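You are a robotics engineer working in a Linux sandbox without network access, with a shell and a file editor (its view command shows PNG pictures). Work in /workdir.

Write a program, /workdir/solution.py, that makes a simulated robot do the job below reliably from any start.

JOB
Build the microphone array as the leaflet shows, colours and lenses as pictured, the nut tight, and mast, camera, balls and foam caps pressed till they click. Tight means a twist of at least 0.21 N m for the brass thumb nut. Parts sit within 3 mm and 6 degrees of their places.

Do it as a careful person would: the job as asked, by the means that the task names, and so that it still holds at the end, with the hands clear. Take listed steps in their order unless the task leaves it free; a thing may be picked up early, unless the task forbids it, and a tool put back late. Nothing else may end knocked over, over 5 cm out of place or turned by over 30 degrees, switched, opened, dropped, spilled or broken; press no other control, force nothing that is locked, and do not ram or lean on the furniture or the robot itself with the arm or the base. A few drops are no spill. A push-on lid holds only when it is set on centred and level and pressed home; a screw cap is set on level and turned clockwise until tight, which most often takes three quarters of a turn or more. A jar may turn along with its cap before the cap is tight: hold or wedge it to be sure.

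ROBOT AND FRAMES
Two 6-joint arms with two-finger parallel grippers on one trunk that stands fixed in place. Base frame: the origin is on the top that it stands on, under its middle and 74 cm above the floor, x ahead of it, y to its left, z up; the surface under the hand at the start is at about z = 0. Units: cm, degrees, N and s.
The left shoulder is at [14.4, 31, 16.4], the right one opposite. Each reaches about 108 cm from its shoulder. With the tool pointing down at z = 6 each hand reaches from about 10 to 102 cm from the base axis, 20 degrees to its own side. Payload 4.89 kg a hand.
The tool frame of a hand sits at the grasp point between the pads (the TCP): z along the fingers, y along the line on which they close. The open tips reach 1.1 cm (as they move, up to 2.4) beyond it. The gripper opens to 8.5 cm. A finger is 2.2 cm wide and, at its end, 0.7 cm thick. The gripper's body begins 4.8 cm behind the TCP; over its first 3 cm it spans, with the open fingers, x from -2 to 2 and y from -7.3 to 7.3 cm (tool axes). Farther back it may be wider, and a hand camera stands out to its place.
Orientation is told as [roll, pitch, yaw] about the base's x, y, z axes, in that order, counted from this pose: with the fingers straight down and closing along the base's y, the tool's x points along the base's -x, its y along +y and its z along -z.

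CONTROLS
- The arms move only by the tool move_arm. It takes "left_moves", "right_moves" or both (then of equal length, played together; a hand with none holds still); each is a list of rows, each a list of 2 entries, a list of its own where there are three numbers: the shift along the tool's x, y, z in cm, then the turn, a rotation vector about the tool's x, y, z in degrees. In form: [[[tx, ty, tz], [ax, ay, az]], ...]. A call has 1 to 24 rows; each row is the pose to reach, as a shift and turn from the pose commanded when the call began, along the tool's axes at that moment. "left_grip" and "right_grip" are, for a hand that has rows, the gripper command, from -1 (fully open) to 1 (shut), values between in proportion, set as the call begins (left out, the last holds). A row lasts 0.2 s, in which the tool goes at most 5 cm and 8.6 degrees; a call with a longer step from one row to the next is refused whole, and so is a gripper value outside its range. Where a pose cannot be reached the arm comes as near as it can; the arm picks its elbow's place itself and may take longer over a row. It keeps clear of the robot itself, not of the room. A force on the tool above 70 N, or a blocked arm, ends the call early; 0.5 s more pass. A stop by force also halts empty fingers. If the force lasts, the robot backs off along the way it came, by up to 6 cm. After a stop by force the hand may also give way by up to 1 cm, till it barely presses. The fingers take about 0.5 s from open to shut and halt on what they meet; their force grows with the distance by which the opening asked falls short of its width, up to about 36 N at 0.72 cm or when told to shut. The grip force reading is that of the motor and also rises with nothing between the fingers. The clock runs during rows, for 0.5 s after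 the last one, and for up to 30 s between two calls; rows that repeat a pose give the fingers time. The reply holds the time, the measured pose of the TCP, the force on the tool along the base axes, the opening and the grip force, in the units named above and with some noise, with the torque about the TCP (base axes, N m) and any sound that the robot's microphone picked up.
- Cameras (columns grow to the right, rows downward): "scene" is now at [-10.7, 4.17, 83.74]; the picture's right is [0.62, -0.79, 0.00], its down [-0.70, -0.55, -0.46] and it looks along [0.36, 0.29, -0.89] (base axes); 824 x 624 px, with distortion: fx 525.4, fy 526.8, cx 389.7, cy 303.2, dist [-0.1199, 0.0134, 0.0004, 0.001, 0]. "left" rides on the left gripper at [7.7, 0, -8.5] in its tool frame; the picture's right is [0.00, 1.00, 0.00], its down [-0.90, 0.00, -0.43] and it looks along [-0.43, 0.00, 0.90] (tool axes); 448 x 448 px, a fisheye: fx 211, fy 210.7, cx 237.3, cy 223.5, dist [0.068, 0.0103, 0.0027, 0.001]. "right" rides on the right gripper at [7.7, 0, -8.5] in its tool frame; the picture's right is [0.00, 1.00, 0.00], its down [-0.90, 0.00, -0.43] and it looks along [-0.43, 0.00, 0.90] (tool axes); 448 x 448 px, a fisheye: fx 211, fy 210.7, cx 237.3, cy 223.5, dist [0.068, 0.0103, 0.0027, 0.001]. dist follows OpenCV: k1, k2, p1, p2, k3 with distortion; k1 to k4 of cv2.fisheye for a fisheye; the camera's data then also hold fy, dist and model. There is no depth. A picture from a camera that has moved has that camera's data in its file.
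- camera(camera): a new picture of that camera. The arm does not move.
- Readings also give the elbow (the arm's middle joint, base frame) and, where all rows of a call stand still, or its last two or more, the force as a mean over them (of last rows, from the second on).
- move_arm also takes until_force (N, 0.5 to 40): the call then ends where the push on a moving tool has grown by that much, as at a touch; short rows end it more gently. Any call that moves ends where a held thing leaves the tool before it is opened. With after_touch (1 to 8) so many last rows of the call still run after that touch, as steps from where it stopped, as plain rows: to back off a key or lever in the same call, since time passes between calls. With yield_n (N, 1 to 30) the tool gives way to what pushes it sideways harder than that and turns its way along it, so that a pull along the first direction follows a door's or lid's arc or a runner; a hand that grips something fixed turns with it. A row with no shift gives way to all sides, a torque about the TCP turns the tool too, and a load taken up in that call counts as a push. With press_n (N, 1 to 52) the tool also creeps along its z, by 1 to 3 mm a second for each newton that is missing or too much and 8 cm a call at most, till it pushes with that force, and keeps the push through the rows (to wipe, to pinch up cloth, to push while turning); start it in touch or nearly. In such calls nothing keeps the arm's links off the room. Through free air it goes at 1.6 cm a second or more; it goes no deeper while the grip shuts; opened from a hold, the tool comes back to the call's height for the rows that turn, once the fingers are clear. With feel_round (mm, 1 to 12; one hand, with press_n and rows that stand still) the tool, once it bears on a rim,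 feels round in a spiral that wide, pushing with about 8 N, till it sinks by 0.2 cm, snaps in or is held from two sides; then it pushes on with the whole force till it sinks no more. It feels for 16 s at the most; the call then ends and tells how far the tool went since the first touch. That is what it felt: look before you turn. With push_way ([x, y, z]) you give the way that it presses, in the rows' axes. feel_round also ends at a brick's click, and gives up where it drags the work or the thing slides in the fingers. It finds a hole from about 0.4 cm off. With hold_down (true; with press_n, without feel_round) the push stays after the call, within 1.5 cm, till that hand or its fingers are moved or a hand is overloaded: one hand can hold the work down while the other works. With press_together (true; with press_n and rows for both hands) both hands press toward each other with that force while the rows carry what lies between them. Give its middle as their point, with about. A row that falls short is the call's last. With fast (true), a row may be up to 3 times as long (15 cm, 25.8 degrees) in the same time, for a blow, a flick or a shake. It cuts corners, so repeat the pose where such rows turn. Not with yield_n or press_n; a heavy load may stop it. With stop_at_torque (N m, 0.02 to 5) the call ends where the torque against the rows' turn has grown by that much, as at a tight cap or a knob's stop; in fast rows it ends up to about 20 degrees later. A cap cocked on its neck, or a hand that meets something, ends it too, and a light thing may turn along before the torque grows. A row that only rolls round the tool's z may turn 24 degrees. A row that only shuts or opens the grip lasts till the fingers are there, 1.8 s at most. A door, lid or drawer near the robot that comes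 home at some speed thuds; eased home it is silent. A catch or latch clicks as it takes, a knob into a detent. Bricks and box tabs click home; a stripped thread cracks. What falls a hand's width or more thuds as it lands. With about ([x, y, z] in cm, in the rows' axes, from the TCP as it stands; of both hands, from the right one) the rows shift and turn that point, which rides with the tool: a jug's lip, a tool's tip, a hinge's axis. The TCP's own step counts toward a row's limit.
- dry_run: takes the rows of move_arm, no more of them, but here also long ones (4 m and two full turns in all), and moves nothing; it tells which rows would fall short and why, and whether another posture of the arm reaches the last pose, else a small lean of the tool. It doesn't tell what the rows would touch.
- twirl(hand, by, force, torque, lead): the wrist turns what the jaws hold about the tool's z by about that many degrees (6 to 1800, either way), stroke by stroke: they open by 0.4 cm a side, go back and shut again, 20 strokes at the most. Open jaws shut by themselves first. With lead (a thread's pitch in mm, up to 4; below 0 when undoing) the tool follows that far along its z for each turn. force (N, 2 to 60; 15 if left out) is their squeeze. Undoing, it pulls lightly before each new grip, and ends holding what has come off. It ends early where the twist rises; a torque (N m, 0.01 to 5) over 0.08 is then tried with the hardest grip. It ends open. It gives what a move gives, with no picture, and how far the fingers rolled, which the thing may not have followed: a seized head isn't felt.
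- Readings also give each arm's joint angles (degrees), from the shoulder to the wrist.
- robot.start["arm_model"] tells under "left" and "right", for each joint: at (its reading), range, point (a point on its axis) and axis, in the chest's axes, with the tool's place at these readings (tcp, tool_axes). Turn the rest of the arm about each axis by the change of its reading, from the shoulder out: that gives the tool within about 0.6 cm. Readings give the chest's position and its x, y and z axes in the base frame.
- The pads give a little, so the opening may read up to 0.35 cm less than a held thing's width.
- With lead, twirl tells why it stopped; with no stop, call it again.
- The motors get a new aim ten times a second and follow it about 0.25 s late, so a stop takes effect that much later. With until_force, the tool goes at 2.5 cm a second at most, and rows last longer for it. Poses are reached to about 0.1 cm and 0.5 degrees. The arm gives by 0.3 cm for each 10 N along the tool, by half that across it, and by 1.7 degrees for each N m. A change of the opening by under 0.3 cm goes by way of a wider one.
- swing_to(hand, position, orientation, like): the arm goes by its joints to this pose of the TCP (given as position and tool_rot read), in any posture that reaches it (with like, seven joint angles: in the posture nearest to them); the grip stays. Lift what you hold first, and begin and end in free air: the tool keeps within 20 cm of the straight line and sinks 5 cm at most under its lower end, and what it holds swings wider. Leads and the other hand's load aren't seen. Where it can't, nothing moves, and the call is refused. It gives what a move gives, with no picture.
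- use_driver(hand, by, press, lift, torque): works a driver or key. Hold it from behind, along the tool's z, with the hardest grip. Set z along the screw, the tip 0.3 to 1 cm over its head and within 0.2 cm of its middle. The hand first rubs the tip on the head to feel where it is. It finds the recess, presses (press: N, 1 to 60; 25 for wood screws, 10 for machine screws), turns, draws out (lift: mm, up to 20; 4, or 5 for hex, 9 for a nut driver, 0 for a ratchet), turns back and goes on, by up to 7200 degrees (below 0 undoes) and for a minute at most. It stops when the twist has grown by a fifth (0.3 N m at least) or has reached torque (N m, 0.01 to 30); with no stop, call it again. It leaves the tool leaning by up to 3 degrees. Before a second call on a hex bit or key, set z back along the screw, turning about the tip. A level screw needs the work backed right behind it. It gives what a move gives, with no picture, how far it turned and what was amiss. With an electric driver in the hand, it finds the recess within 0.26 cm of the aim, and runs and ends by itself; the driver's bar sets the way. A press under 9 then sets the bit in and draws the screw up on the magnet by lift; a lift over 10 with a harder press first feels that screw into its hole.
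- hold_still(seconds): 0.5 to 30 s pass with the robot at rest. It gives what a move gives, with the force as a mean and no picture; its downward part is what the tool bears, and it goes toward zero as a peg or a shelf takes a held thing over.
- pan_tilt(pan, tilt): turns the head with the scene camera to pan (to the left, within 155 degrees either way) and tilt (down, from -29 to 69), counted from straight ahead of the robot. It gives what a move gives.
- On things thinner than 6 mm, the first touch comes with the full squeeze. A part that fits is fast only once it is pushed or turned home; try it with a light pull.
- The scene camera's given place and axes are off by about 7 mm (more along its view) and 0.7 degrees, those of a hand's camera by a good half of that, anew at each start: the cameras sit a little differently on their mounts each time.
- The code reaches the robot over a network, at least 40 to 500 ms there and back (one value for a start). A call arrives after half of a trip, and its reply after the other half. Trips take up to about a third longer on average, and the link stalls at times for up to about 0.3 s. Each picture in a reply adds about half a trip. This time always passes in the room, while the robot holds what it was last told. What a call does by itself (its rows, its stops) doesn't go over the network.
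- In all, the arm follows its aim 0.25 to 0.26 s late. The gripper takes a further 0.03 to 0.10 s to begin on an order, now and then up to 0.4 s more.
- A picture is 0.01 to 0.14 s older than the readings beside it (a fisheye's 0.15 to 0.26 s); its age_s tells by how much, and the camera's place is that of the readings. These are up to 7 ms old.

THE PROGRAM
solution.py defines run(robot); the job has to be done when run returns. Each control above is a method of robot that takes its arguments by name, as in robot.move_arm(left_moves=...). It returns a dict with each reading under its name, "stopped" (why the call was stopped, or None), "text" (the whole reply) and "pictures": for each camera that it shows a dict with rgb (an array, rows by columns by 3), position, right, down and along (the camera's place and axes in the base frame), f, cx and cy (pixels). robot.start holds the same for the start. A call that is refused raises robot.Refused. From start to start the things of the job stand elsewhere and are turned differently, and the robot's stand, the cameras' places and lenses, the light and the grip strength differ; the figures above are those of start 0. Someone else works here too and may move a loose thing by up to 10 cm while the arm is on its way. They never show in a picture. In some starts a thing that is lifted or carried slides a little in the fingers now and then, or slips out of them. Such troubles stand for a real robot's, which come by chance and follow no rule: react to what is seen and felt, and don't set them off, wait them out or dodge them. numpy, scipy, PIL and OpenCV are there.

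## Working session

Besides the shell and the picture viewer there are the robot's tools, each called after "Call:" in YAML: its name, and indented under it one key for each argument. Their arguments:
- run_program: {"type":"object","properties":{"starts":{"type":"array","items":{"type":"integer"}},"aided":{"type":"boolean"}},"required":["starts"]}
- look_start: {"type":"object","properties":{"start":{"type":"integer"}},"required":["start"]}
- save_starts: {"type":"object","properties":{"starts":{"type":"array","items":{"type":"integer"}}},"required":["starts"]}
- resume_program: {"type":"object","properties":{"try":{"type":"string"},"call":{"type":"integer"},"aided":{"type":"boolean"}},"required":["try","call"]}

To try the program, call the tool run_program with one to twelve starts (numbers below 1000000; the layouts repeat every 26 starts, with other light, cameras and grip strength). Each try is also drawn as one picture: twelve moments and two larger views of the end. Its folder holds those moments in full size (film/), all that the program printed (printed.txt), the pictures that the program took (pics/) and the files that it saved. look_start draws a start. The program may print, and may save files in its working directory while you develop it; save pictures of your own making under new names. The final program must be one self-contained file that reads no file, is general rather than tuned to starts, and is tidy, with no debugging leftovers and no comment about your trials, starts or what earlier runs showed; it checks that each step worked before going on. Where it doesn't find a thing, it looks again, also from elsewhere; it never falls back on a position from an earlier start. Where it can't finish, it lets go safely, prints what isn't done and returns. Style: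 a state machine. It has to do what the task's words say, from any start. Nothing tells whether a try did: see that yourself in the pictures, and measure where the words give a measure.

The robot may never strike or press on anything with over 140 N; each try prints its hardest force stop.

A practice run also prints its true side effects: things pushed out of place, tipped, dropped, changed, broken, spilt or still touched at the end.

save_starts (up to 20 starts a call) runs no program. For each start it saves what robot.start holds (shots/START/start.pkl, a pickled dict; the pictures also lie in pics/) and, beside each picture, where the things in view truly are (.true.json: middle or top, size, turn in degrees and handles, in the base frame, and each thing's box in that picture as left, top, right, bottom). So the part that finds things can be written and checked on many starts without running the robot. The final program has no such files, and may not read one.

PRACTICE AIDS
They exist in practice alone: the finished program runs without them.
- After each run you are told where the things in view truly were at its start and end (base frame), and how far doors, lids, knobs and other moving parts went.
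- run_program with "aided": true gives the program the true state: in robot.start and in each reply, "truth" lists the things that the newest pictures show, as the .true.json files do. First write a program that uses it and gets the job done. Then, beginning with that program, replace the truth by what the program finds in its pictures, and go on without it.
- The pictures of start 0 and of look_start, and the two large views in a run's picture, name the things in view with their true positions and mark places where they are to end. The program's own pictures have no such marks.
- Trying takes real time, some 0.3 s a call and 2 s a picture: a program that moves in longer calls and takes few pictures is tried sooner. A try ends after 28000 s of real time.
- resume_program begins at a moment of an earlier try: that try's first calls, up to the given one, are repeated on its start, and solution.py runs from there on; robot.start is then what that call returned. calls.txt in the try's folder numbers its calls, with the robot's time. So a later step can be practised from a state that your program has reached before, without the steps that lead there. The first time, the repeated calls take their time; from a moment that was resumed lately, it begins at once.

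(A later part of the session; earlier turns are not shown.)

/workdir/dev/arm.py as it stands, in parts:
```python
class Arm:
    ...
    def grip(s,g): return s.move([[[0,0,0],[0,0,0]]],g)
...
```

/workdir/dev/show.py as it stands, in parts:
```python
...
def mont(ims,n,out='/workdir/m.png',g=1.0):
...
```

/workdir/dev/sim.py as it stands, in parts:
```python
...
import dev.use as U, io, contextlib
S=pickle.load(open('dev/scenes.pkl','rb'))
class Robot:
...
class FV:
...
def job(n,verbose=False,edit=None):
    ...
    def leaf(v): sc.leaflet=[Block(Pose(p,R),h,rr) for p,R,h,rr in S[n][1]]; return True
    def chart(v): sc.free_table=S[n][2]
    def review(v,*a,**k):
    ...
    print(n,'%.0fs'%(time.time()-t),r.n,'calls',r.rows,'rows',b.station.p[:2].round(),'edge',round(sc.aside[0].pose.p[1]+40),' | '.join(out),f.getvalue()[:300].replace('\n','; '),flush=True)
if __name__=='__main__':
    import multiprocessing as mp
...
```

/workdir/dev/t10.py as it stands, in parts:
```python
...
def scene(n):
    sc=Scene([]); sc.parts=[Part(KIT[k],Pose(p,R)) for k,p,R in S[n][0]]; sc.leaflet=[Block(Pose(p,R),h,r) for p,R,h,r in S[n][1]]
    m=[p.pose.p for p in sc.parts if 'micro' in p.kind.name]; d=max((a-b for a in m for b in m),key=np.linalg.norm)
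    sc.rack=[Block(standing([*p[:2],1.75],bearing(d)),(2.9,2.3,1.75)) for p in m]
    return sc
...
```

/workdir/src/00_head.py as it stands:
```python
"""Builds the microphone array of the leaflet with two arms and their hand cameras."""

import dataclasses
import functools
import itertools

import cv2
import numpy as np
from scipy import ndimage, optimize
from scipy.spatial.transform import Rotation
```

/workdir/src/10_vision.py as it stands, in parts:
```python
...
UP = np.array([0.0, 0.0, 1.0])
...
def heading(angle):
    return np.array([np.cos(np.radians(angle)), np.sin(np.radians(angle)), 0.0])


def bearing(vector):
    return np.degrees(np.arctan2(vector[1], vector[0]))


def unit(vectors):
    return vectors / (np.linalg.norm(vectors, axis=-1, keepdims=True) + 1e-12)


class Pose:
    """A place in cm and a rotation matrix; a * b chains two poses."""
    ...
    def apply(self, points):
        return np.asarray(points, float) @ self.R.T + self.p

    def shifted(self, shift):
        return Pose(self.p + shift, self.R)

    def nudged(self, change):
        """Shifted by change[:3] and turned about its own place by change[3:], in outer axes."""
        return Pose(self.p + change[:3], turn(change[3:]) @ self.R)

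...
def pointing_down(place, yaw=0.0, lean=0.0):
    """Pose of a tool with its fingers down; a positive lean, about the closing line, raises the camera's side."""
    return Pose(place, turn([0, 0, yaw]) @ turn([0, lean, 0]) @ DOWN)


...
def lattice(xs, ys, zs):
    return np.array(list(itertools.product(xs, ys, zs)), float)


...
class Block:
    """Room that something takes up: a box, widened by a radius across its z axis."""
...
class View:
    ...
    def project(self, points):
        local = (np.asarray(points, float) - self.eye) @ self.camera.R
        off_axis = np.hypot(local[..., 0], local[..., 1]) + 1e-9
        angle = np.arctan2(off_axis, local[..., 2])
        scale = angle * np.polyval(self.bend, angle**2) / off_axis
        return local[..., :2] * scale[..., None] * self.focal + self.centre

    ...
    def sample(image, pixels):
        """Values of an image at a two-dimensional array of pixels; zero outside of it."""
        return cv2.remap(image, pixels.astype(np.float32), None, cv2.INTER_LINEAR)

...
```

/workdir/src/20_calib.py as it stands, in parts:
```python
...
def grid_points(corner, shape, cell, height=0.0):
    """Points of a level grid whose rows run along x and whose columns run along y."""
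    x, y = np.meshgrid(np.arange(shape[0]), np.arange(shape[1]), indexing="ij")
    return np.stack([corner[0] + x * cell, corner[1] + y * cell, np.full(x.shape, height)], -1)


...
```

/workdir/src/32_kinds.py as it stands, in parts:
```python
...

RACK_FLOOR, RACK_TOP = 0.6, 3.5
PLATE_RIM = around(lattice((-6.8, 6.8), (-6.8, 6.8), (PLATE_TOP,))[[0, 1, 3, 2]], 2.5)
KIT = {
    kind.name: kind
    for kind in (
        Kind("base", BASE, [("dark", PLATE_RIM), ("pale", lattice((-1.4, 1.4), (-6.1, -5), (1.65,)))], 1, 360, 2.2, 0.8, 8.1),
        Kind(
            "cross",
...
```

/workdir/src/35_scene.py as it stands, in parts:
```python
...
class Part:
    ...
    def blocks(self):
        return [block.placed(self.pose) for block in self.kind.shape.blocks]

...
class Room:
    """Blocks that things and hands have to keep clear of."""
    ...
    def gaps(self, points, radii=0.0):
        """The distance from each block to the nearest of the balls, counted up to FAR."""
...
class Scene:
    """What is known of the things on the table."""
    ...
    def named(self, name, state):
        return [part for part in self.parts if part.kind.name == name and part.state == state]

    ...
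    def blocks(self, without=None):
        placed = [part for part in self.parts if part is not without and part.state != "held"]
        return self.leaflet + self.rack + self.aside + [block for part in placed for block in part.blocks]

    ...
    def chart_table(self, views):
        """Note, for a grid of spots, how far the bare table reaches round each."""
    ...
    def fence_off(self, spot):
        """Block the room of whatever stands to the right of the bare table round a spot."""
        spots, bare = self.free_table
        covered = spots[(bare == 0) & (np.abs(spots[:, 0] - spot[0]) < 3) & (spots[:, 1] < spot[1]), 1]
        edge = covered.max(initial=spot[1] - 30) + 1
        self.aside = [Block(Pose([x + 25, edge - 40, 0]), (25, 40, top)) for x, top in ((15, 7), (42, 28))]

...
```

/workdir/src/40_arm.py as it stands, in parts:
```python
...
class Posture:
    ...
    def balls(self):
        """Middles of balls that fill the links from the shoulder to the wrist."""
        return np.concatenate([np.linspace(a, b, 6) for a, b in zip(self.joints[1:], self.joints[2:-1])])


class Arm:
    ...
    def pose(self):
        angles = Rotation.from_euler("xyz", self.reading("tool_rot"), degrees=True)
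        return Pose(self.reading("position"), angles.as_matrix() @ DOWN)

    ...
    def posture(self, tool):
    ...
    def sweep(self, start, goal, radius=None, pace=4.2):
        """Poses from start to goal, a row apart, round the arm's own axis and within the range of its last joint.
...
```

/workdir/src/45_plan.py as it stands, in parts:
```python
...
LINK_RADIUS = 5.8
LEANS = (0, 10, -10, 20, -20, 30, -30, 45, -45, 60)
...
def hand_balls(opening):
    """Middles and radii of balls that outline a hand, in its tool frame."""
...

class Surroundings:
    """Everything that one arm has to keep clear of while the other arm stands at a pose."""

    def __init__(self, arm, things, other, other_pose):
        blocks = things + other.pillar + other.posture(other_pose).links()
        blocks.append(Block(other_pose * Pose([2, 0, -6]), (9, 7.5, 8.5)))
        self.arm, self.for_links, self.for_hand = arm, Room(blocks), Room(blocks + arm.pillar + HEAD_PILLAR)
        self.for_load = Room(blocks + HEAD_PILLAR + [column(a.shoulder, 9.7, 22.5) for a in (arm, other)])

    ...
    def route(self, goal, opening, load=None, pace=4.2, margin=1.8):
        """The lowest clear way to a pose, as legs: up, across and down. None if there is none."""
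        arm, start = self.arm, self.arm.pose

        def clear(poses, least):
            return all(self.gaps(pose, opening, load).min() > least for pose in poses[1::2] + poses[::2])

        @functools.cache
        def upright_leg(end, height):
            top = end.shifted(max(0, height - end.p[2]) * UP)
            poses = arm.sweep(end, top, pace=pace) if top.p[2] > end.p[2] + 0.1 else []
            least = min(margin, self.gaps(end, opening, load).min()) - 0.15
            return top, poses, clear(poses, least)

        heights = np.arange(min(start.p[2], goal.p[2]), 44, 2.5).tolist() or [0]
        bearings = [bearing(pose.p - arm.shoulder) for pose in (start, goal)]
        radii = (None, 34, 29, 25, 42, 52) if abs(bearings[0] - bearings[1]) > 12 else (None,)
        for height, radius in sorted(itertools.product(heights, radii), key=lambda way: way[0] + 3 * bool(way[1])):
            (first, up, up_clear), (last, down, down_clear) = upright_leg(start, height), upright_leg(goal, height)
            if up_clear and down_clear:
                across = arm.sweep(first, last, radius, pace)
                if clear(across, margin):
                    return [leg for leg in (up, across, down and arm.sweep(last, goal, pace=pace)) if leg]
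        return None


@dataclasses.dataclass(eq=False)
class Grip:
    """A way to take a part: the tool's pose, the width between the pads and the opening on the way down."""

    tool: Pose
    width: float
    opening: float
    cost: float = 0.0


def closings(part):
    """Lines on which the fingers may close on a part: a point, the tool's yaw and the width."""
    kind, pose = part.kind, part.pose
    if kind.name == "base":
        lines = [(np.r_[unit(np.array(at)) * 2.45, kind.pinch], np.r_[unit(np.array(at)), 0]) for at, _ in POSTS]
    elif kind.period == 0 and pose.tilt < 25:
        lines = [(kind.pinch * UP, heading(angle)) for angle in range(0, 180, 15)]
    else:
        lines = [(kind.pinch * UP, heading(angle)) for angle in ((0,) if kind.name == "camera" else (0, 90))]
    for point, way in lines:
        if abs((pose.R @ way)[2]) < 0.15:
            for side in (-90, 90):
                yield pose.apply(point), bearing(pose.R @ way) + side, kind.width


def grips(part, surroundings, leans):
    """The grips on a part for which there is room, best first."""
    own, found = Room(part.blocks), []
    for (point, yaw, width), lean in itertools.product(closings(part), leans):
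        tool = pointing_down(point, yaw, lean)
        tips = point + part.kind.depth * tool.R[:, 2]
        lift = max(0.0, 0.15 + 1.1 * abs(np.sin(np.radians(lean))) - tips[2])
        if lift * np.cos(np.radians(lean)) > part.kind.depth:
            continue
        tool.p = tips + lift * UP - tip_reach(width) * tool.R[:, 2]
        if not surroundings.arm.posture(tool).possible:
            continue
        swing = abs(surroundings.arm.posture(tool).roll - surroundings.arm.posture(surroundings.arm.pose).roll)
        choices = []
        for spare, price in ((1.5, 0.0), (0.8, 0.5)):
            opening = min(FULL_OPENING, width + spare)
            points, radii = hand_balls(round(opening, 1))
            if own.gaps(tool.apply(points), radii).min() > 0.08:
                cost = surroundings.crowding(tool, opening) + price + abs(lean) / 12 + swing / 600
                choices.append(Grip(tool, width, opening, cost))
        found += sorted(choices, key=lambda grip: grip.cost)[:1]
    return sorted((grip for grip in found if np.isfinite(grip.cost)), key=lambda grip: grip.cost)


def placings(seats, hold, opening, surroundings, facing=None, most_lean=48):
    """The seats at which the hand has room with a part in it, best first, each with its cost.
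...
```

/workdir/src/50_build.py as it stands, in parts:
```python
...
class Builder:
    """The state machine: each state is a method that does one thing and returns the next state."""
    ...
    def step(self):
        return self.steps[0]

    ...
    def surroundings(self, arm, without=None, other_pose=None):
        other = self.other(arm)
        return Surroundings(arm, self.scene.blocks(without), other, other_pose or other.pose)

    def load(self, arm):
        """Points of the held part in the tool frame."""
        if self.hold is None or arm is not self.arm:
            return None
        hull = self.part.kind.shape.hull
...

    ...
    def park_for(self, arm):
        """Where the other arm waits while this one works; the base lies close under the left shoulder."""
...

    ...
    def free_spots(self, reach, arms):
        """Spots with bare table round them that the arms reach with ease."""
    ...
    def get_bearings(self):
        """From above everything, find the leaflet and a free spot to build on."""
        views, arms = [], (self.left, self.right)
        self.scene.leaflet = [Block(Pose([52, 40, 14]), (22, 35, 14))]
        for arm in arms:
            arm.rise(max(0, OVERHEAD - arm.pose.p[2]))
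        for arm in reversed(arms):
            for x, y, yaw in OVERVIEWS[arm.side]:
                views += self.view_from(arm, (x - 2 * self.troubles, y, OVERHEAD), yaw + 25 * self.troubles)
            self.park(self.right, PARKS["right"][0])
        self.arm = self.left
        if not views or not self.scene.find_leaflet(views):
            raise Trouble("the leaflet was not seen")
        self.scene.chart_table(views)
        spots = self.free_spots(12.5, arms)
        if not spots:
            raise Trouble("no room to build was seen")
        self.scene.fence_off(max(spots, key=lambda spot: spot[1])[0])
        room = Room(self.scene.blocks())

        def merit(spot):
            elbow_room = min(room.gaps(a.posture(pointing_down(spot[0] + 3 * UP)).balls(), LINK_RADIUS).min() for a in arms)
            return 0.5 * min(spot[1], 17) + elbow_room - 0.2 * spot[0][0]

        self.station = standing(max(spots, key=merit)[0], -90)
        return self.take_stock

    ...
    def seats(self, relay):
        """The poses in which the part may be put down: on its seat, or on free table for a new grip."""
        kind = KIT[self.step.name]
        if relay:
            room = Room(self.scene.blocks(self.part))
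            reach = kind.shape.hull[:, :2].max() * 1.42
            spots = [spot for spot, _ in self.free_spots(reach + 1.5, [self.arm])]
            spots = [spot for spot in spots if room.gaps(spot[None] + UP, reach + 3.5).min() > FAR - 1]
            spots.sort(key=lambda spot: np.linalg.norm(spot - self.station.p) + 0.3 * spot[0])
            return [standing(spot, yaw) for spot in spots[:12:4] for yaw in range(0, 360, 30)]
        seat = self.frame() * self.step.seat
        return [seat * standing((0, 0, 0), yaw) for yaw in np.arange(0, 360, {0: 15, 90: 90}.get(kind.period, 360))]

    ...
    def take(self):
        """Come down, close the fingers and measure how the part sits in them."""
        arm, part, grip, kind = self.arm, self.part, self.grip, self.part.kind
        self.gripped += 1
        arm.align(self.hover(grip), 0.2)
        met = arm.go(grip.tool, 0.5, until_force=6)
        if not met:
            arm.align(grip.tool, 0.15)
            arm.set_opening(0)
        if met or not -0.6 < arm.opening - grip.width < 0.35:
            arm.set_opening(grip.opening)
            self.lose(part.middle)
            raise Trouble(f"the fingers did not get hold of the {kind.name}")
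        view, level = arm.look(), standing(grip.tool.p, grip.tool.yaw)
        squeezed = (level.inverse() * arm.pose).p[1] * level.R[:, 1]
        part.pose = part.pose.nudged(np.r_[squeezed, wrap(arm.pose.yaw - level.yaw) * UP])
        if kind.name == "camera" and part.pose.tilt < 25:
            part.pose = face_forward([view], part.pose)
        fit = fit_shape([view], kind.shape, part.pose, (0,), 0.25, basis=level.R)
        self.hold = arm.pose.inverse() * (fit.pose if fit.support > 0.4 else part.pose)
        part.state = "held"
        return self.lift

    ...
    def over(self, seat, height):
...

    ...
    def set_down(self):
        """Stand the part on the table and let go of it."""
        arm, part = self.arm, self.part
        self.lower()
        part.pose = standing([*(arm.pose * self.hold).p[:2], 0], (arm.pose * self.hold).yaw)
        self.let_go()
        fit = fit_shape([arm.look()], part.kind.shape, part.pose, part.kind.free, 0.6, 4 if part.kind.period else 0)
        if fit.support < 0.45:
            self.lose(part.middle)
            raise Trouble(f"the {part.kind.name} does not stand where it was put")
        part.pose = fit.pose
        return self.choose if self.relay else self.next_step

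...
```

```bash
cd /workdir && export OMP_NUM_THREADS=1 && cat > dev/t15.py <<'E'
from dev.sim import *
for n in (6,15,1,9,21,12):
    r=Robot(); b=r.b=Builder(r); sc=b.scene
    sc.leaflet=[Block(Pose(p,R),h,rr) for p,R,h,rr in S[n][1]]; sc.free_table=S[n][2]
    arms=(b.left,b.right)
    spots=b.free_spots(12.5,arms)
    sc.fence_off(max(spots,key=lambda s:s[1])[0])
    print(n,'edge',sc.aside[0].pose.p[1]+40,'leaflet',sc.leaflet[0].pose.p,sc.leaflet[0].pose.yaw)
    room=Room(sc.blocks())
    res=[]
    for s,rr in spots:
        e=[room.gaps(a.posture(pointing_down(s+3*UP)).balls(),LINK_RADIUS).min() for a in arms]
        res.append((0.5*min(rr,17)+min(e)-0.2*s[0],s[:2],rr,e))
    res.sort(key=lambda x:-x[0])
    for x in res[:4]: print('   ',round(x[0],1),x[1],round(x[2],1),np.round(x[3],1))
E
python3 -m dev.t15
```

```text
6 edge -33.30208859438251 leaflet [47.94 28.2  11.74] -0.0
    7.7 [21.57  5.7 ] 16.1 [4. 4.]
    7.4 [19.57  5.7 ] 14.7 [4. 4.]
    7.1 [19.57  3.7 ] 14.0 [4. 4.]
    6.8 [21.57  3.7 ] 14.1 [4. 4.]
15 edge -11.340308222839624 leaflet [55.64 27.77 11.74] -13.999999999999998
    7.8 [23.57  7.66] 18.2 [4. 4.]
    7.7 [21.57  5.66] 16.1 [4. 4.]
    7.5 [23.57  5.66] 16.4 [4. 4.]
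    7.3 [19.57  5.66] 14.4 [4. 4.]
1 edge -18.401345328767555 leaflet [56.17 31.47 11.74] 8.0
    7.9 [22.9  6.6] 17.4 [4. 4.]
    7.9 [20.9  6.6] 16.1 [4. 4.]
    7.5 [24.9  6.6] 17.1 [4. 4.]
    7.5 [24.9  8.6] 19.1 [4. 4.]
9 edge -12.533070937093818 leaflet [53.65 34.31 11.74] 2.0
    7.9 [22.79  6.47] 17.1 [4. 4.]
    7.9 [20.79  6.47] 16.1 [4. 4.]
    7.5 [24.79  6.47] 17.1 [4. 4.]
    7.5 [24.79  8.47] 19.1 [4. 4.]
21 edge -9.921465950873234 leaflet [57.05 34.95 11.74] 8.0
    7.8 [23.28  7.08] 18.2 [4. 4.]
    7.7 [21.28  5.08] 16.0 [4. 4.]
    7.4 [25.28  7.08] 18.0 [4. 4.]
    7.4 [23.28  5.08] 16.2 [4. 4.]
12 edge -9.67254902637643 leaflet [51.11 34.54 11.74] 9.999999999999998
    7.9 [22.89  7.33] 18.2 [4. 4.]
    7.8 [20.89  5.33] 15.9 [4. 4.]
    7.5 [24.89  7.33] 18.1 [4. 4.]
    7.5 [22.89  5.33] 16.2 [4. 4.]
```

```bash
cd /workdir && export OMP_NUM_THREADS=1 && cat > dev/t16.py <<'E'
from dev.t5 import *
import multiprocessing as mp
def job(n):
    V=load(n); sc=Scene([]); sc.chart_table(V[1:22]); return sc.free_table
if __name__=='__main__':
    cv2.setNumThreads(1)
    S=pickle.load(open('dev/scenes.pkl','rb')); res=mp.Pool(2).map(job,range(26))
    pickle.dump([(*s[:3],r) for s,r in zip(S,res)],open('dev/scenes.pkl','wb'))
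    ims=[]
    for n in (0,6,15,1):
        V=load(n); P=grid_points((0,-55),(300,360),0.25); tot=np.zeros((300,360,3)); W=np.zeros((300,360))+1e-9
        for v in V[1:22]:
            px=v.project(P); w=v.sample(v.clear,px)*unit(v.eye-P)[...,2]**12; tot+=w[...,None]*v.sample(v.rgb,px); W+=w
        im=np.ascontiguousarray((tot/W[...,None]).astype(np.uint8)[::-1,::-1])
        for x in range(0,75,10): cv2.putText(im,str(x),(0,300-x*4),0,0.4,(255,255,0))
        for y in range(-50,35,10): cv2.putText(im,str(y),(360-(y+55)*4-8,295),0,0.4,(255,255,0))
        ims.append(cv2.resize(im,(540,450)))
    mont(ims,2)
E
python3 -m dev.t16
```

```text
(no output)
```

View /workdir/m.png

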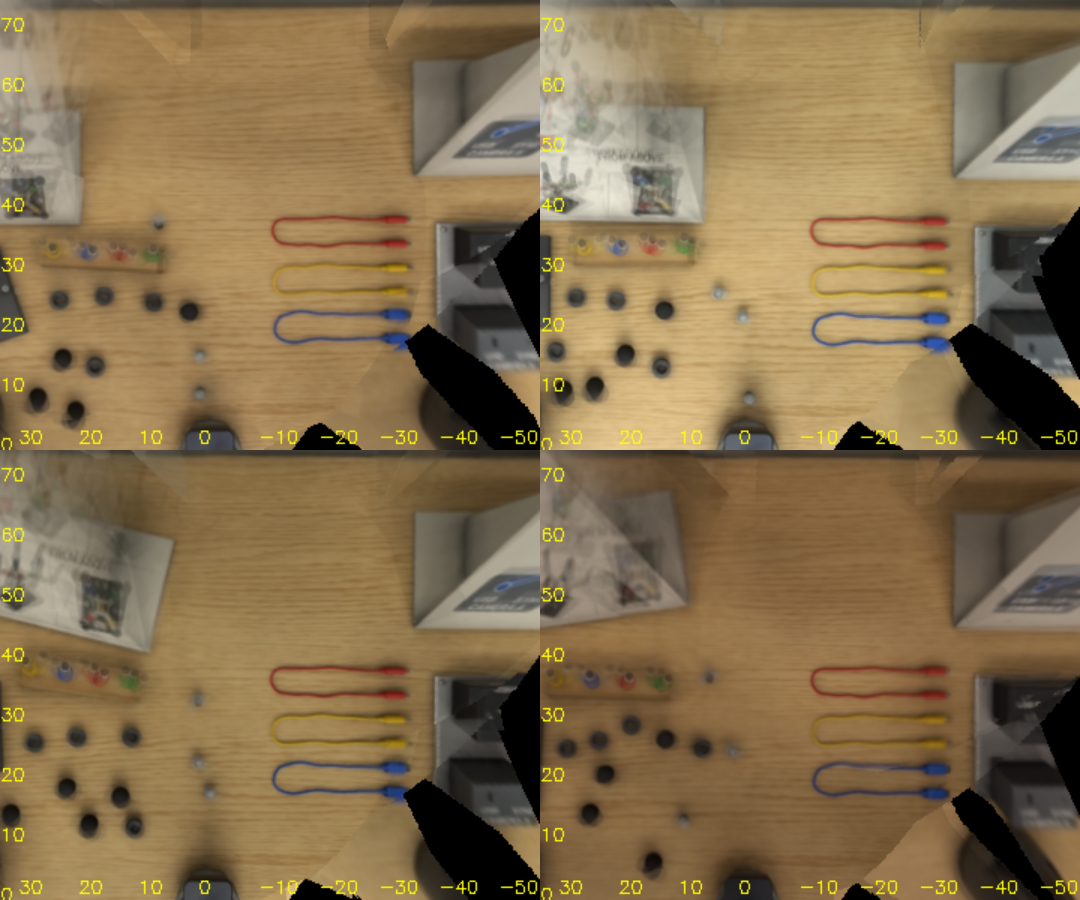

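```bash
cd /workdir && export OMP_NUM_THREADS=1 && sed -i 's/sc.free_table=S\[n\]\[2\]$/sc.free_table=S[n][3]/; s/free_spots(12.5/free_spots(9.5/' dev/t15.py && sed -i 's/res\[:4\]/res[:6]/' dev/t15.py && python3 -m dev.t15
```

```text
6 edge -33.30208859438251 leaflet [47.94 28.2  11.74] -0.0
    -1.8 [43.57 -2.3 ] 10.0 [1.9 4. ]
    -3.7 [45.57 -2.3 ] 10.0 [0.4 4. ]
    -3.9 [45.57 -4.3 ] 10.3 [0. 4.]
    -5.0 [ 55.57 -14.3 ] 17.3 [-1.2 -2.4]
    -5.0 [ 55.57 -12.3 ] 17.5 [-2.4 -0.6]
    -5.1 [47.57 -4.3 ] 11.8 [-1.4  4. ]
15 edge -33.340308222839624 leaflet [55.64 27.77 11.74] -13.999999999999998
    0.4 [45.57 -2.34] 11.1 [4. 4.]
    0.3 [43.57 -2.34] 10.0 [4. 4.]
    0.1 [43.57 -0.34] 9.6 [4. 4.]
    -0.9 [45.57 -4.34] 9.9 [3.3 4. ]
    -1.5 [47.57 -2.34] 10.7 [2.7 4. ]
    -1.9 [47.57 -4.34] 11.5 [1.9 4. ]
1 edge -34.40134532876755 leaflet [56.17 31.47 11.74] 8.0
    5.9 [14.9 -1.4] 9.7 [4. 4.]
    1.2 [52.9 -5.4] 15.6 [4. 4.]
    1.0 [52.9 -7.4] 15.2 [3.9 3.9]
    0.9 [48.9 -3.4] 13.3 [4. 4.]
    0.9 [50.9 -5.4] 14.1 [4. 4.]
    0.6 [50.9 -3.4] 13.5 [4. 4.]
9 edge -34.53307093709381 leaflet [53.65 34.31 11.74] 2.0
    1.3 [48.79 -1.53] 14.5 [3.8 4. ]
    1.2 [38.79  0.47] 10.0 [4. 4.]
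    1.2 [46.79 -1.53] 13.1 [4. 4.]
    1.0 [46.79  0.47] 12.6 [4. 4.]
    0.9 [40.79  0.47] 10.2 [4. 4.]
    0.9 [44.79 -1.53] 11.7 [4. 4.]
21 edge -33.92146595087323 leaflet [57.05 34.95 11.74] 8.0
    1.3 [55.28 -6.92] 17.0 [3.9 3.9]
    1.1 [53.28 -6.92] 15.7 [4.  3.9]
    0.6 [51.28 -6.92] 13.9 [4.  3.8]
    0.4 [53.28 -4.92] 14.2 [4. 4.]
    0.3 [55.28 -4.92] 15.6 [3.6 4. ]
    0.2 [51.28 -4.92] 12.9 [4. 4.]
12 edge -33.67254902637643 leaflet [51.11 34.54 11.74] 9.999999999999998
    1.1 [46.89 -0.67] 13.0 [4. 4.]
    0.9 [48.89 -2.67] 13.8 [3.8 4. ]
    0.9 [44.89 -0.67] 11.8 [4. 4.]
    0.8 [46.89 -2.67] 12.4 [4. 4.]
    0.8 [48.89 -0.67] 13.2 [3.9 4. ]
    0.5 [44.89  1.33] 11.0 [4. 4.]
```

```bash
cd /workdir && export OMP_NUM_THREADS=1 && python3 - <<'E'
from dev.ed import sub
sub('50_build.py',"spots = self.free_spots(12.5, arms)","spots = [spot for spot in self.free_spots(9.5, arms) if np.linalg.norm(spot[0]) > 35]")
sub('50_build.py',"return 0.5 * min(spot[1], 17) + elbow_room - 0.2 * spot[0][0]","return 0.5 * min(spot[1], 15) + elbow_room + 2 * min(elbow_room, 0.5) - 0.2 * spot[0][0]")
sub('50_build.py',"""        kind = KIT[self.step.name]
        if relay:
""","""        kind = KIT[self.step.name]
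        if relay and kind.name != "base":
""")
sub('50_build.py',"return self.choose if self.relay else self.next_step","return self.next_step if part.kind.name == \"base\" else self.choose")
sub('/workdir/dev/sim.py',"def chart(v): sc.free_table=S[n][2]","def chart(v): sc.free_table=S[n][2 if sc.parts else 3]")
E
(time timeout 570 python3 -m dev.sim) 2>&1 | cut -c1-330
```

```text
1 37s 360 calls 2345 rows [53. -5.] edge -34  
2 54s 361 calls 2346 rows [46.  1.] edge -30 crossL l10 c2.3 | mountR l10 c1.2 
3 3s 216 calls 1372 rows [53. -8.] edge -35  search: no camera can be found or reached; Not done: camera, ball, ball, ball, mast, cross, nut, mount, mount, mount, mount, red microphone, yellow microphone, green microphone, blue microphone, cap, cap, cap, cap; 
0 111s 393 calls 2315 rows [43. -2.] edge -31 ballL l10 c1.1 | crossL l10 c2.0 approach: there is no way to take the ball; approach: there is no way to take the ball; 
4 51s 357 calls 2258 rows [44. -4.] edge -31 camerL l10 c2.5 | mastL l10 c2.3 | crossL l10 c2.2 
5 46s 359 calls 2230 rows [42. -1.] edge -28 camerL l20 c3.8 | crossL l20 c2.7 
6 26s 84 calls 547 rows [44. -2.] edge -33  carry: there is no way to bring the base; carry: there is no way to bring the base; carry: there is no way to bring the base; carry: there is no way to bring the base; carry: there is no way to bring the base; carry: there is no way to bring the base; carry: there is no way to bring th
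7 57s 360 calls 2292 rows [47.  0.] edge -31 crossL l20 c2.7 
8 47s 354 calls 2254 rows [48.  0.] edge -29 crossL l20 c2.9 | capR l10 c1.0 
9 41s 349 calls 2254 rows [49. -2.] edge -35 mastL l10 c2.5 | crossL l10 c1.8 
10 44s 355 calls 2274 rows [50. -2.] edge -31  
12 48s 426 calls 2336 rows [47. -1.] edge -34 crossL l10 c2.0 | nutL l20 c3.1 RELAY | set [27. -5.] 
13 7s 83 calls 543 rows [50. -4.] edge -33  carry: there is no way to bring the base; carry: there is no way to bring the base; carry: there is no way to bring the base; carry: there is no way to bring the base; carry: there is no way to bring the base; carry: there is no way to bring the base; carry: there is no way to bring th
11 68s 249 calls 1500 rows [36. -1.] edge -32 crossL l30 c3.6 | mountR l10 c2.3 carry: there is no way to bring the mount; carry: there is no way to bring the mount; carry: there is no way to bring the mount; carry: there is no way to bring the mount; carry: there is no way to bring the mount; carry: there is no way to bring the
15 27s 84 calls 546 rows [46. -2.] edge -33  carry: there is no way to bring the base; carry: there is no way to bring the base; carry: there is no way to bring the base; carry: there is no way to bring the base; carry: there is no way to bring the base; carry: there is no way to bring the base; carry: there is no way to bring t
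14 47s 358 calls 2275 rows [43. -1.] edge -32 crossL l20 c2.8 | greenR l0 c2.9 
17 35s 363 calls 2402 rows [52. -6.] edge -35 ballR l10 c1.4 | crossL l10 c2.0 
16 50s 360 calls 2219 rows [36. -0.] edge -35 ballR l10 c2.7 | crossL l10 c2.0 | capR l10 c1.1 
19 35s 431 calls 2368 rows [50. -3.] edge -32 nutL l20 c2.7 RELAY | set [28. -5.] 
18 52s 358 calls 2199 rows [38.  0.] edge -35 crossL l10 c2.4 | capR l10 c1.1 
20 39s 352 calls 2255 rows [50. -3.] edge -34 crossL l10 c2.2 
21 35s 359 calls 2330 rows [53. -7.] edge -34  
22 39s 355 calls 2307 rows [51. -3.] edge -34 crossL l10 c2.1 
23 38s 362 calls 2375 rows [52. -8.] edge -35 mastL l10 c2.3 | crossL l20 c2.8 
25 8s 83 calls 575 rows [46.  9.] edge -30  carry: there is no way to bring the base; carry: there is no way to bring the base; carry: there is no way to bring the base; carry: there is no way to bring the base; carry: there is no way to bring the base; carry: there is no way to bring the base; carry: there is no way to bring th
24 40s 358 calls 2373 rows [50. -2.] edge -33 ballR l10 c1.5 | mastL l10 c2.1 | crossL l10 c2.0 

real	9m14.727s
user	15m3.696s
sys	2m54.569s
```

```bash
cd /workdir && export OMP_NUM_THREADS=1 && cat > dev/t17.py <<'E'
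from dev.sim import *
import dev.sim as SIM
class Stop(Exception): pass
def stop_at(n,state,step):
    keep={}
    f=getattr(Builder,state)
    def g(self):
        if self.steps and self.step.name==step: keep['b']=self; raise Stop
        return f(self)
    g.__name__=state
    setattr(Builder,state,g)
    try: job(n)
    except Stop: pass
    setattr(Builder,state,f)
    return keep['b']
if __name__=='__main__':
  for n in (6,13,15,25):
    b=stop_at(n,'carry','base'); arm=b.arm; su=b.surroundings(arm); load=b.load(arm)
    print(n,arm.side,'tool',arm.pose.p,round(arm.pose.yaw),'base',(arm.pose*b.hold).p,round((arm.pose*b.hold).yaw),'leaf',b.scene.leaflet[0].pose.p,'station',b.station.p)
    pl=b.placings(b.hold,b.grip.width,False); print('  placings',len(pl))
    def parts_gap(tool):
        po=arm.posture(tool); pts,r=hand_balls(round(arm.opening,1))
        return np.array([su.for_hand.gaps(tool.apply(pts),r).min(),su.for_links.gaps(po.balls(),LINK_RADIUS).min(),su.for_load.gaps(tool.apply(load)).min()]).round(1)
    print('  up',[parts_gap(arm.pose.shifted(h*UP)) for h in (0,4,8,12,16,20,24,28)])
    if pl:
        g=b.over(pl[0][1],2); print('  goal',[parts_gap(g.shifted(h*UP)) for h in (0,4,8,12,16,20,24,28)])
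E
python3 -m dev.t17
```

```text
6 right tool [28.11 38.42  7.87] -1 base [28.13 40.87  5.2 ] -91 leaf [47.94 28.2  11.74] station [43.57 -2.3   0.  ]
  placings 1
  up [array([4. , 4. , 3.9]), array([4., 4., 4.]), array([4., 4., 4.]), array([4., 4., 4.]), array([4., 4., 4.]), array([4., 4., 4.]), array([4., 4., 4.]), array([4., 4., 4.])]
  goal [array([4. , 4. , 1.7]), array([4. , 4. , 1.7]), array([4. , 4. , 1.7]), array([4. , 4. , 1.7]), array([4. , 4. , 1.7]), array([4. , 4. , 1.7]), array([4. , 4. , 1.8]), array([4., 4., 4.])]
13 right tool [28.21 40.92  7.87] -66 base [25.98 39.9   5.2 ] -66 leaf [53.63 40.55 11.74] station [50.27 -4.3   0.  ]
  placings 1
  up [array([4. , 4. , 0.5]), array([4. , 4. , 0.5]), array([4. , 4. , 0.5]), array([4. , 4. , 0.5]), array([4. , 4. , 0.5]), array([4. , 4. , 2.8]), array([4., 4., 4.]), array([4., 4., 4.])]
  goal [array([4., 4., 4.]), array([4., 4., 4.]), array([4., 4., 4.]), array([4., 4., 4.]), array([4., 4., 4.]), array([4., 4., 4.]), array([4., 4., 4.]), array([4., 4., 4.])]
15 right tool [28.56 39.59  7.87] 2 base [28.46 42.04  5.2 ] -88 leaf [55.64 27.77 11.74] station [45.57 -2.34  0.  ]
  placings 1
  up [array([4. , 4. , 3.2]), array([4., 4., 4.]), array([4., 4., 4.]), array([4., 4., 4.]), array([4., 4., 4.]), array([4., 4., 4.]), array([4., 4., 4.]), array([4., 4., 4.])]
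  goal [array([4. , 4. , 1.3]), array([4. , 4. , 1.3]), array([4. , 4. , 1.3]), array([4. , 4. , 1.3]), array([4. , 4. , 1.3]), array([4. , 4. , 1.3]), array([4. , 4. , 1.5]), array([4., 4., 4.])]
25 right tool [26.02 43.42  7.87] -179 base [25.96 45.87  5.2 ] -89 leaf [53.27 42.47 11.74] station [46.05  9.19  0.  ]
  placings 1
  up [array([4. , 4. , 2.9]), array([4. , 4. , 2.9]), array([4. , 4. , 2.9]), array([4. , 4. , 2.9]), array([4. , 4. , 2.9]), array([4. , 4. , 3.9]), array([4., 4., 4.]), array([4., 4., 4.])]
  goal [array([4. , 4. , 2.8]), array([4., 4., 4.]), array([4., 4., 4.]), array([4., 4., 4.]), array([4., 4., 4.]), array([4., 4., 4.]), array([4., 4., 4.]), array([4., 4., 4.])]
```

```bash
cd /workdir && export OMP_NUM_THREADS=1 && cat > dev/t18.py <<'E'
from dev.t17 import *
for n in (6,13,15,25):
    b=stop_at(n,'carry','base'); arm=b.arm; su=b.surroundings(arm); load=b.load(arm)
    pl=b.placings(b.hold,b.grip.width,False); g=b.over(pl[0][1],4.2)
    print(n,'left at',b.left.pose.p,'rolls',arm.posture(arm.pose).roll,arm.posture(g).roll,'goal',g.p,g.yaw)
    def parts_gap(tool):
        po=arm.posture(tool); pts,r=hand_balls(round(arm.opening,1))
        return [su.for_hand.gaps(tool.apply(pts),r).min(),su.for_links.gaps(po.balls(),LINK_RADIUS).min(),su.for_load.gaps(tool.apply(load)).min(),po.stretch]
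    for h in (8,13,18,23,28,33,38):
        out=[]
        for rad in (None,52,66,72):
            f,l=[p.shifted(max(0,h-p.p[2])*UP) for p in (arm.pose,g)]
            G=np.array([parts_gap(p) for p in arm.sweep(f,l,rad,1.6)])
            out.append(str(G[:,:3].min(0).round(1))+'%d'%G[:,3].max())
        print('  ',h,*out)
E
python3 -m dev.t18
```

```text
6 left at [12.  8. 64.] rolls 65.93975332212882 30.082620038848532 goal [43.57 -4.75  6.87] 1.0293748283954594e-15
   8 [-2.6  4.  -3.9]73 [ 2.1  4.  -2.7]73 [-4.6  0.7 -6.5]73 [-7.3 -0.2 -6.9]73
   13 [-0.4  4.  -3.9]74 [ 3.2  4.  -1.7]74 [-3.5  4.  -5.7]74 [-5.4  4.  -5.7]74
   18 [ 1.8  4.  -3.5]76 [ 4.   4.  -0.9]76 [-2.6  4.  -3.5]76 [-3.5  4.  -3.5]76
   23 [ 4.   4.  -2.3]78 [ 4.   4.  -0.4]77 [-0.3  4.  -3.4]77 [-3.3  4.  -3.5]77
   28 [4.  4.  0.1]80 [4.  2.4 1. ]79 [ 2.1  4.  -0.9]80 [ 0.1  4.  -0.9]80
   33 [4.  4.  3.8]82 [ 2.7 -2.1  4. ]82 [4.  0.3 3.7]82 [4.  4.  3.7]82
   38 [4. 4. 4.]85 [-1.6 -6.5  4. ]84 [ 4.  -1.5  4. ]84 [4.  3.3 4. ]84
13 left at [12.  8. 64.] rolls 131.53069295864944 116.0080169823253 goal [52.72 -4.3   6.87] -90.00000000000001
   8 [-2.1  4.  -3.5]76 [-0.1  4.  -0.6]75 [ 0.4  4.  -0.6]75 [-2.6  4.  -3.5]75
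   13 [-0.4  4.  -2.1]77 [4.  4.  0.3]76 [4.  4.  0.4]76 [-1.3  4.  -3.3]76
   18 [ 1.5  4.  -0.3]78 [4.  4.  0.3]78 [4.  4.  0.5]78 [ 0.6  4.  -2.5]78
   23 [3.6 4.  1. ]80 [4.  4.  0.3]80 [4.  4.  0.5]80 [ 2.3  4.  -1.3]80
   28 [4.  4.  3.1]82 [4.  2.5 2.9]82 [4.  4.  2.9]82 [ 4.   4.  -0.1]82
   33 [4. 4. 4.]84 [ 2.7 -1.8  4. ]84 [4.  0.5 4. ]84 [4.  4.  3.7]84
   38 [4. 4. 4.]87 [-1.4 -6.5  4. ]87 [ 4.  -1.2  4. ]87 [4. 4. 4.]87
15 left at [12.  8. 64.] rolls 63.255645740040016 28.95742137640663 goal [45.57 -4.79  6.87] 8.872863100095056e-15
   8 [-1.4  4.  -3.5]74 [ 4.   4.  -0.8]74 [-3.5  1.5 -6. ]74 [-5.5  0.1 -6.9]74
   13 [ 0.4  4.  -3.4]76 [ 4.   4.  -0.1]75 [-3.   4.  -5.7]75 [-3.9  4.  -5.7]75
   18 [ 2.5  4.  -3.2]77 [ 4.   4.  -0.1]77 [-0.8  4.  -3.5]77 [-2.9  4.  -3.5]77
   23 [ 4.   4.  -1.4]79 [ 4.   4.  -0.1]79 [ 1.5  4.  -3.5]79 [-1.5  4.  -3.5]79
   28 [4.  4.  0.6]81 [4.  2.5 1.1]81 [ 3.8  4.  -1. ]81 [ 0.1  4.  -1. ]81
   33 [4.  4.  3.9]83 [ 2.7 -1.9  4. ]83 [4.  0.4 3.7]83 [4.  4.  3.7]83
   38 [4. 4. 4.]86 [-1.4 -6.5  4. ]86 [ 4.  -1.4  4. ]86 [4.  3.8 4. ]86
25 left at [12.  8. 64.] rolls -113.41294105884852 -141.67598680464616 goal [46.05  6.74  6.87] -179.99999999999997
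   8 [-3.1  4.  -3.5]77 [ 2.5  4.  -0.4]77 [-0.1  4.  -3. ]77 [-2.4  3.4 -5.2]77
   13 [-1.5  4.  -3.5]79 [4.  4.  1.7]78 [ 3.5  4.  -2.1]78 [-1.6  4.  -5.2]78
   18 [ 0.5  4.  -3. ]80 [4.  4.  1.7]80 [ 4.   4.  -1.2]80 [-0.4  4.  -3.4]80
   23 [ 4.   4.  -1.3]82 [4.  4.  1.7]81 [ 4.   4.  -0.6]81 [ 2.2  4.  -3.5]81
   28 [4.  4.  0.4]84 [4.  2.  3.3]83 [4.  3.1 0.4]83 [ 4.  4. -1.]83
   33 [4.  4.  3.9]86 [ 2. -3.  4.]86 [ 4.  -0.8  3.9]86 [4.  2.7 3.7]86
   38 [4. 4. 4.]88 [-2.7 -6.5  4. ]88 [ 4.  -3.2  4. ]88 [4.  1.6 4. ]88
```

```bash
cd /workdir && export OMP_NUM_THREADS=1 && cat > dev/t18.py <<'E'
from dev.t17 import *
b=stop_at(3,'choose','camera'); p=b.scene.named('camera','loose')[0]
print('camera',p.pose.p,p.pose.yaw,'leaf',b.scene.leaflet[0].pose.p,b.scene.leaflet[0].pose.yaw,[(q.kind.name,q.pose.p[:2].round(1)) for q in b.scene.parts if np.linalg.norm(q.pose.p-p.pose.p)<16])
arm=b.left; su=b.surroundings(arm,p,b.park_for(arm))
for pt,yaw,w in closings(p):
    for lean in LEANS:
        t=pointing_down(pt+UP,yaw,lean); po=arm.posture(t); pts,r=hand_balls(5.6); g=su.for_hand.gaps(t.apply(pts),r)
        print(round(yaw),lean,'hand %.1f (%d) links %.1f stretch %.1f roll %.0f'%(g.min(),g.argmin(),su.for_links.gaps(po.balls(),LINK_RADIUS).min(),po.stretch,po.roll))
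b=stop_at(11,'carry','mount'); print(b.arm.side,b.arm.pose.p,b.arm.pose.tilt,len(b.placings(b.hold,b.grip.width,False)))
E
python3 -m dev.t18
```

```text
camera [42.91 67.25  0.  ] -80.0153349620821 leaf [51.05 41.49 11.74] -0.0 [('cross', array([28.5, 60.5])), ('camera', array([42.9, 67.3]))]
-170 0 hand -1.2 (0) links 4.0 stretch 34.4 roll -138
-170 10 hand -0.8 (0) links 4.0 stretch 30.2 roll -135
-170 -10 hand -1.2 (0) links 3.1 stretch 38.7 roll -142
-170 20 hand -0.4 (0) links 4.0 stretch 26.1 roll -131
-170 -20 hand -1.6 (0) links 0.6 stretch 42.8 roll -146
-170 30 hand -0.2 (0) links 4.0 stretch 22.3 roll -128
-170 -30 hand -1.6 (0) links -1.2 stretch 46.9 roll -151
-170 45 hand 0.1 (0) links 4.0 stretch 17.6 roll -124
-170 -45 hand -1.5 (0) links -3.1 stretch 52.7 roll -157
-170 60 hand 0.3 (0) links 4.0 stretch 15.7 roll -122
10 0 hand -1.2 (0) links 4.0 stretch 34.4 roll 42
10 10 hand -1.2 (0) links 3.1 stretch 38.7 roll 38
10 -10 hand -0.8 (0) links 4.0 stretch 30.2 roll 45
10 20 hand -1.6 (0) links 0.6 stretch 42.8 roll 34
10 -20 hand -0.4 (0) links 4.0 stretch 26.1 roll 49
10 30 hand -1.6 (0) links -1.2 stretch 46.9 roll 29
10 -30 hand -0.2 (0) links 4.0 stretch 22.3 roll 52
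10 45 hand -1.5 (0) links -3.1 stretch 52.7 roll 23
10 -45 hand 0.1 (0) links 4.0 stretch 17.6 roll 56
10 60 hand -1.2 (0) links -1.1 stretch 57.9 roll 15
right [33.78 34.16  5.43] 180.0 23
```

```bash
cd /workdir && export OMP_NUM_THREADS=1 && python3 - <<'E'
from dev.ed import sub
sub('00_head.py',"import functools\n","import functools\nimport heapq\n")
sub('00_head.py',"import Rotation","import Rotation, Slerp")
sub('45_plan.py','''                    return [leg for leg in (up, across, down and arm.sweep(last, goal, pace=pace)) if leg]
        return None
''','''                    return [leg for leg in (up, across, down and arm.sweep(last, goal, pace=pace)) if leg]
        return self.winding_route(goal, opening, load, pace)

    def winding_route(self, goal, opening, load, pace, cell=2.5):
        """A way that winds between obstacles, searched among the places of a lattice. None if there is none."""
        start = self.arm.pose
        axes = [start.R] + [pose.R for pose in self.arm.sweep(start, goal)]
        turning = Slerp(np.linspace(0, 1, len(axes)), Rotation.from_matrix(axes))
        ends = np.array([start.p, goal.p])
        end_gaps = np.array([self.gaps(end, opening, load).min() for end in (start, goal)])
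        queue, steps = [(0.0, 0.0, (0, 0, 0), [])], list(itertools.product((-1, 0, 1), repeat=3))
        seen = set()
        while queue and len(seen) < 2500 and end_gaps[1] > 0:
            _, cost, node, way = heapq.heappop(queue)
            if node in seen:
                continue
            seen.add(node)
            place = start.p + cell * np.array(node)
            apart = np.linalg.norm(ends - place, axis=1)
            pose = Pose(place, turning(apart[0] / (apart.sum() + 1e-6)).as_matrix())
            gap = self.gaps(pose, opening, load).min()
            if gap < min(0.9, *(end_gaps - 0.15 + 0.1 * apart)):
                continue
            if apart[1] < cell:
                return [paced(way + [pose, goal], pace)]
            for step in steps:
                onward = tuple(np.add(node, step))
                total = cost + cell * np.linalg.norm(step) * (1 + 6 * np.exp(-gap))
                left = np.linalg.norm(start.p + cell * np.array(onward) - goal.p)
                if onward not in seen:
                    heapq.heappush(queue, (total + 2.0 * left, total, onward, way + [pose]))
        return None
''')
sub('45_plan.py','''class Surroundings:''','''def paced(corners, pace):
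    """Poses a row apart along the straight lines between corners."""
    path = []
    for first, last in zip(corners, corners[1:]):
        gap = first.gap(last)
        count = int(max(np.linalg.norm(gap[:3]) / pace, np.linalg.norm(gap[3:]) / min(7.5, 2.5 * pace))) + 1
        path += [first.nudged(gap * (row + 1) / count) for row in range(count)]
    return path


class Surroundings:''')
sub('45_plan.py','''(0.0, 0.0, (0, 0, 0), [])], list''','''(0.0, 0, 0.0, (0, 0, 0), [])], list''')
sub('45_plan.py','''_, cost, node, way = heapq''','''_, _, cost, node, way = heapq''')
sub('45_plan.py','''(total + 2.0 * left, total, onward, way + [pose])''','''(total + 2.0 * left, len(seen), total, onward, way + [pose])''')
sub('45_plan.py','''        lines = [(kind.pinch * UP, heading(angle)) for angle in ((0,) if kind.name == "camera" else (0, 90))]
    for point, way in lines:
        if abs((pose.R @ way)[2]) < 0.15:
            for side in (-90, 90):
                yield pose.apply(point), bearing(pose.R @ way) + side, kind.width
''','''        lines = [(kind.pinch * UP, heading(angle)) for angle in (0, 90)]
    for point, way in lines:
        width = CAMERA_DEPTH if kind.name == "camera" and way[1] > 0.5 else kind.width
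        if abs((pose.R @ way)[2]) < 0.15:
            for side in (-90, 90):
                yield pose.apply(point), bearing(pose.R @ way) + side, width
''')
sub('45_plan.py','''price + abs(lean) / 12 + swing / 600''','''price + abs(lean) / 12 + swing / 600 + 2.0 * (width != part.kind.width)''')
sub('32_kinds.py','''RACK_FLOOR, RACK_TOP = 0.6, 3.5''','''RACK_FLOOR, RACK_TOP, CAMERA_DEPTH = 0.6, 3.5, 2.25''')
sub('50_build.py','''if kind.name == "camera" and part.pose.tilt < 25:''','''if kind.name == "camera" and part.pose.tilt < 25 and grip.width == kind.width:''')
E
(time timeout 570 python3 -m dev.sim 0 3 6 11 13 15 25) 2>&1 | cut -c1-330
```

```text
3 44s 364 calls 2376 rows [53. -8.] edge -35  
0 58s 365 calls 2284 rows [43. -2.] edge -31 crossL l10 c2.0 
6 39s 465 calls 1808 rows [44. -2.] edge -33 ballR l10 c1.2 | mastL l10 c1.9 | crossL l10 c2.2 | mountR l0 c0.1 RELAY | set [24.  2.] | mountR l0 c0.1 RELAY | set [24.  2.] | mountR l0 c0.1 RELAY | set [24.  2.] | mountR l0 c0.1 RELAY | set [24.  2.] | mountR l0 c0.1 RELAY | set [24.  2.] | mountR l0 c0.1 RELAY | set [24.  2.] |
11 51s 358 calls 2217 rows [36. -1.] edge -32 crossL l30 c3.6 | mountR l20 c2.0 
13 39s 354 calls 2311 rows [50. -4.] edge -33 crossL l10 c2.1 
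15 36s 465 calls 1725 rows [46. -2.] edge -33 crossL l10 c1.8 | mountR l0 c0.1 RELAY | set [28. -2.] | mountR l0 c0.1 RELAY | set [28. -2.] | mountR l0 c0.1 RELAY | set [28. -2.] | mountR l0 c0.1 RELAY | set [28. -2.] | mountR l0 c0.1 RELAY | set [28. -2.] | mountR l0 c0.1 RELAY | set [28. -2.] | mountR l0 c0.1 RELAY | set [28. 
25 47s 367 calls 2397 rows [46.  9.] edge -30 crossL l10 c1.9 | red mR l0 c2.7 | capR l10 c1.1 

real	2m49.328s
user	4m18.910s
sys	0m54.124s
```

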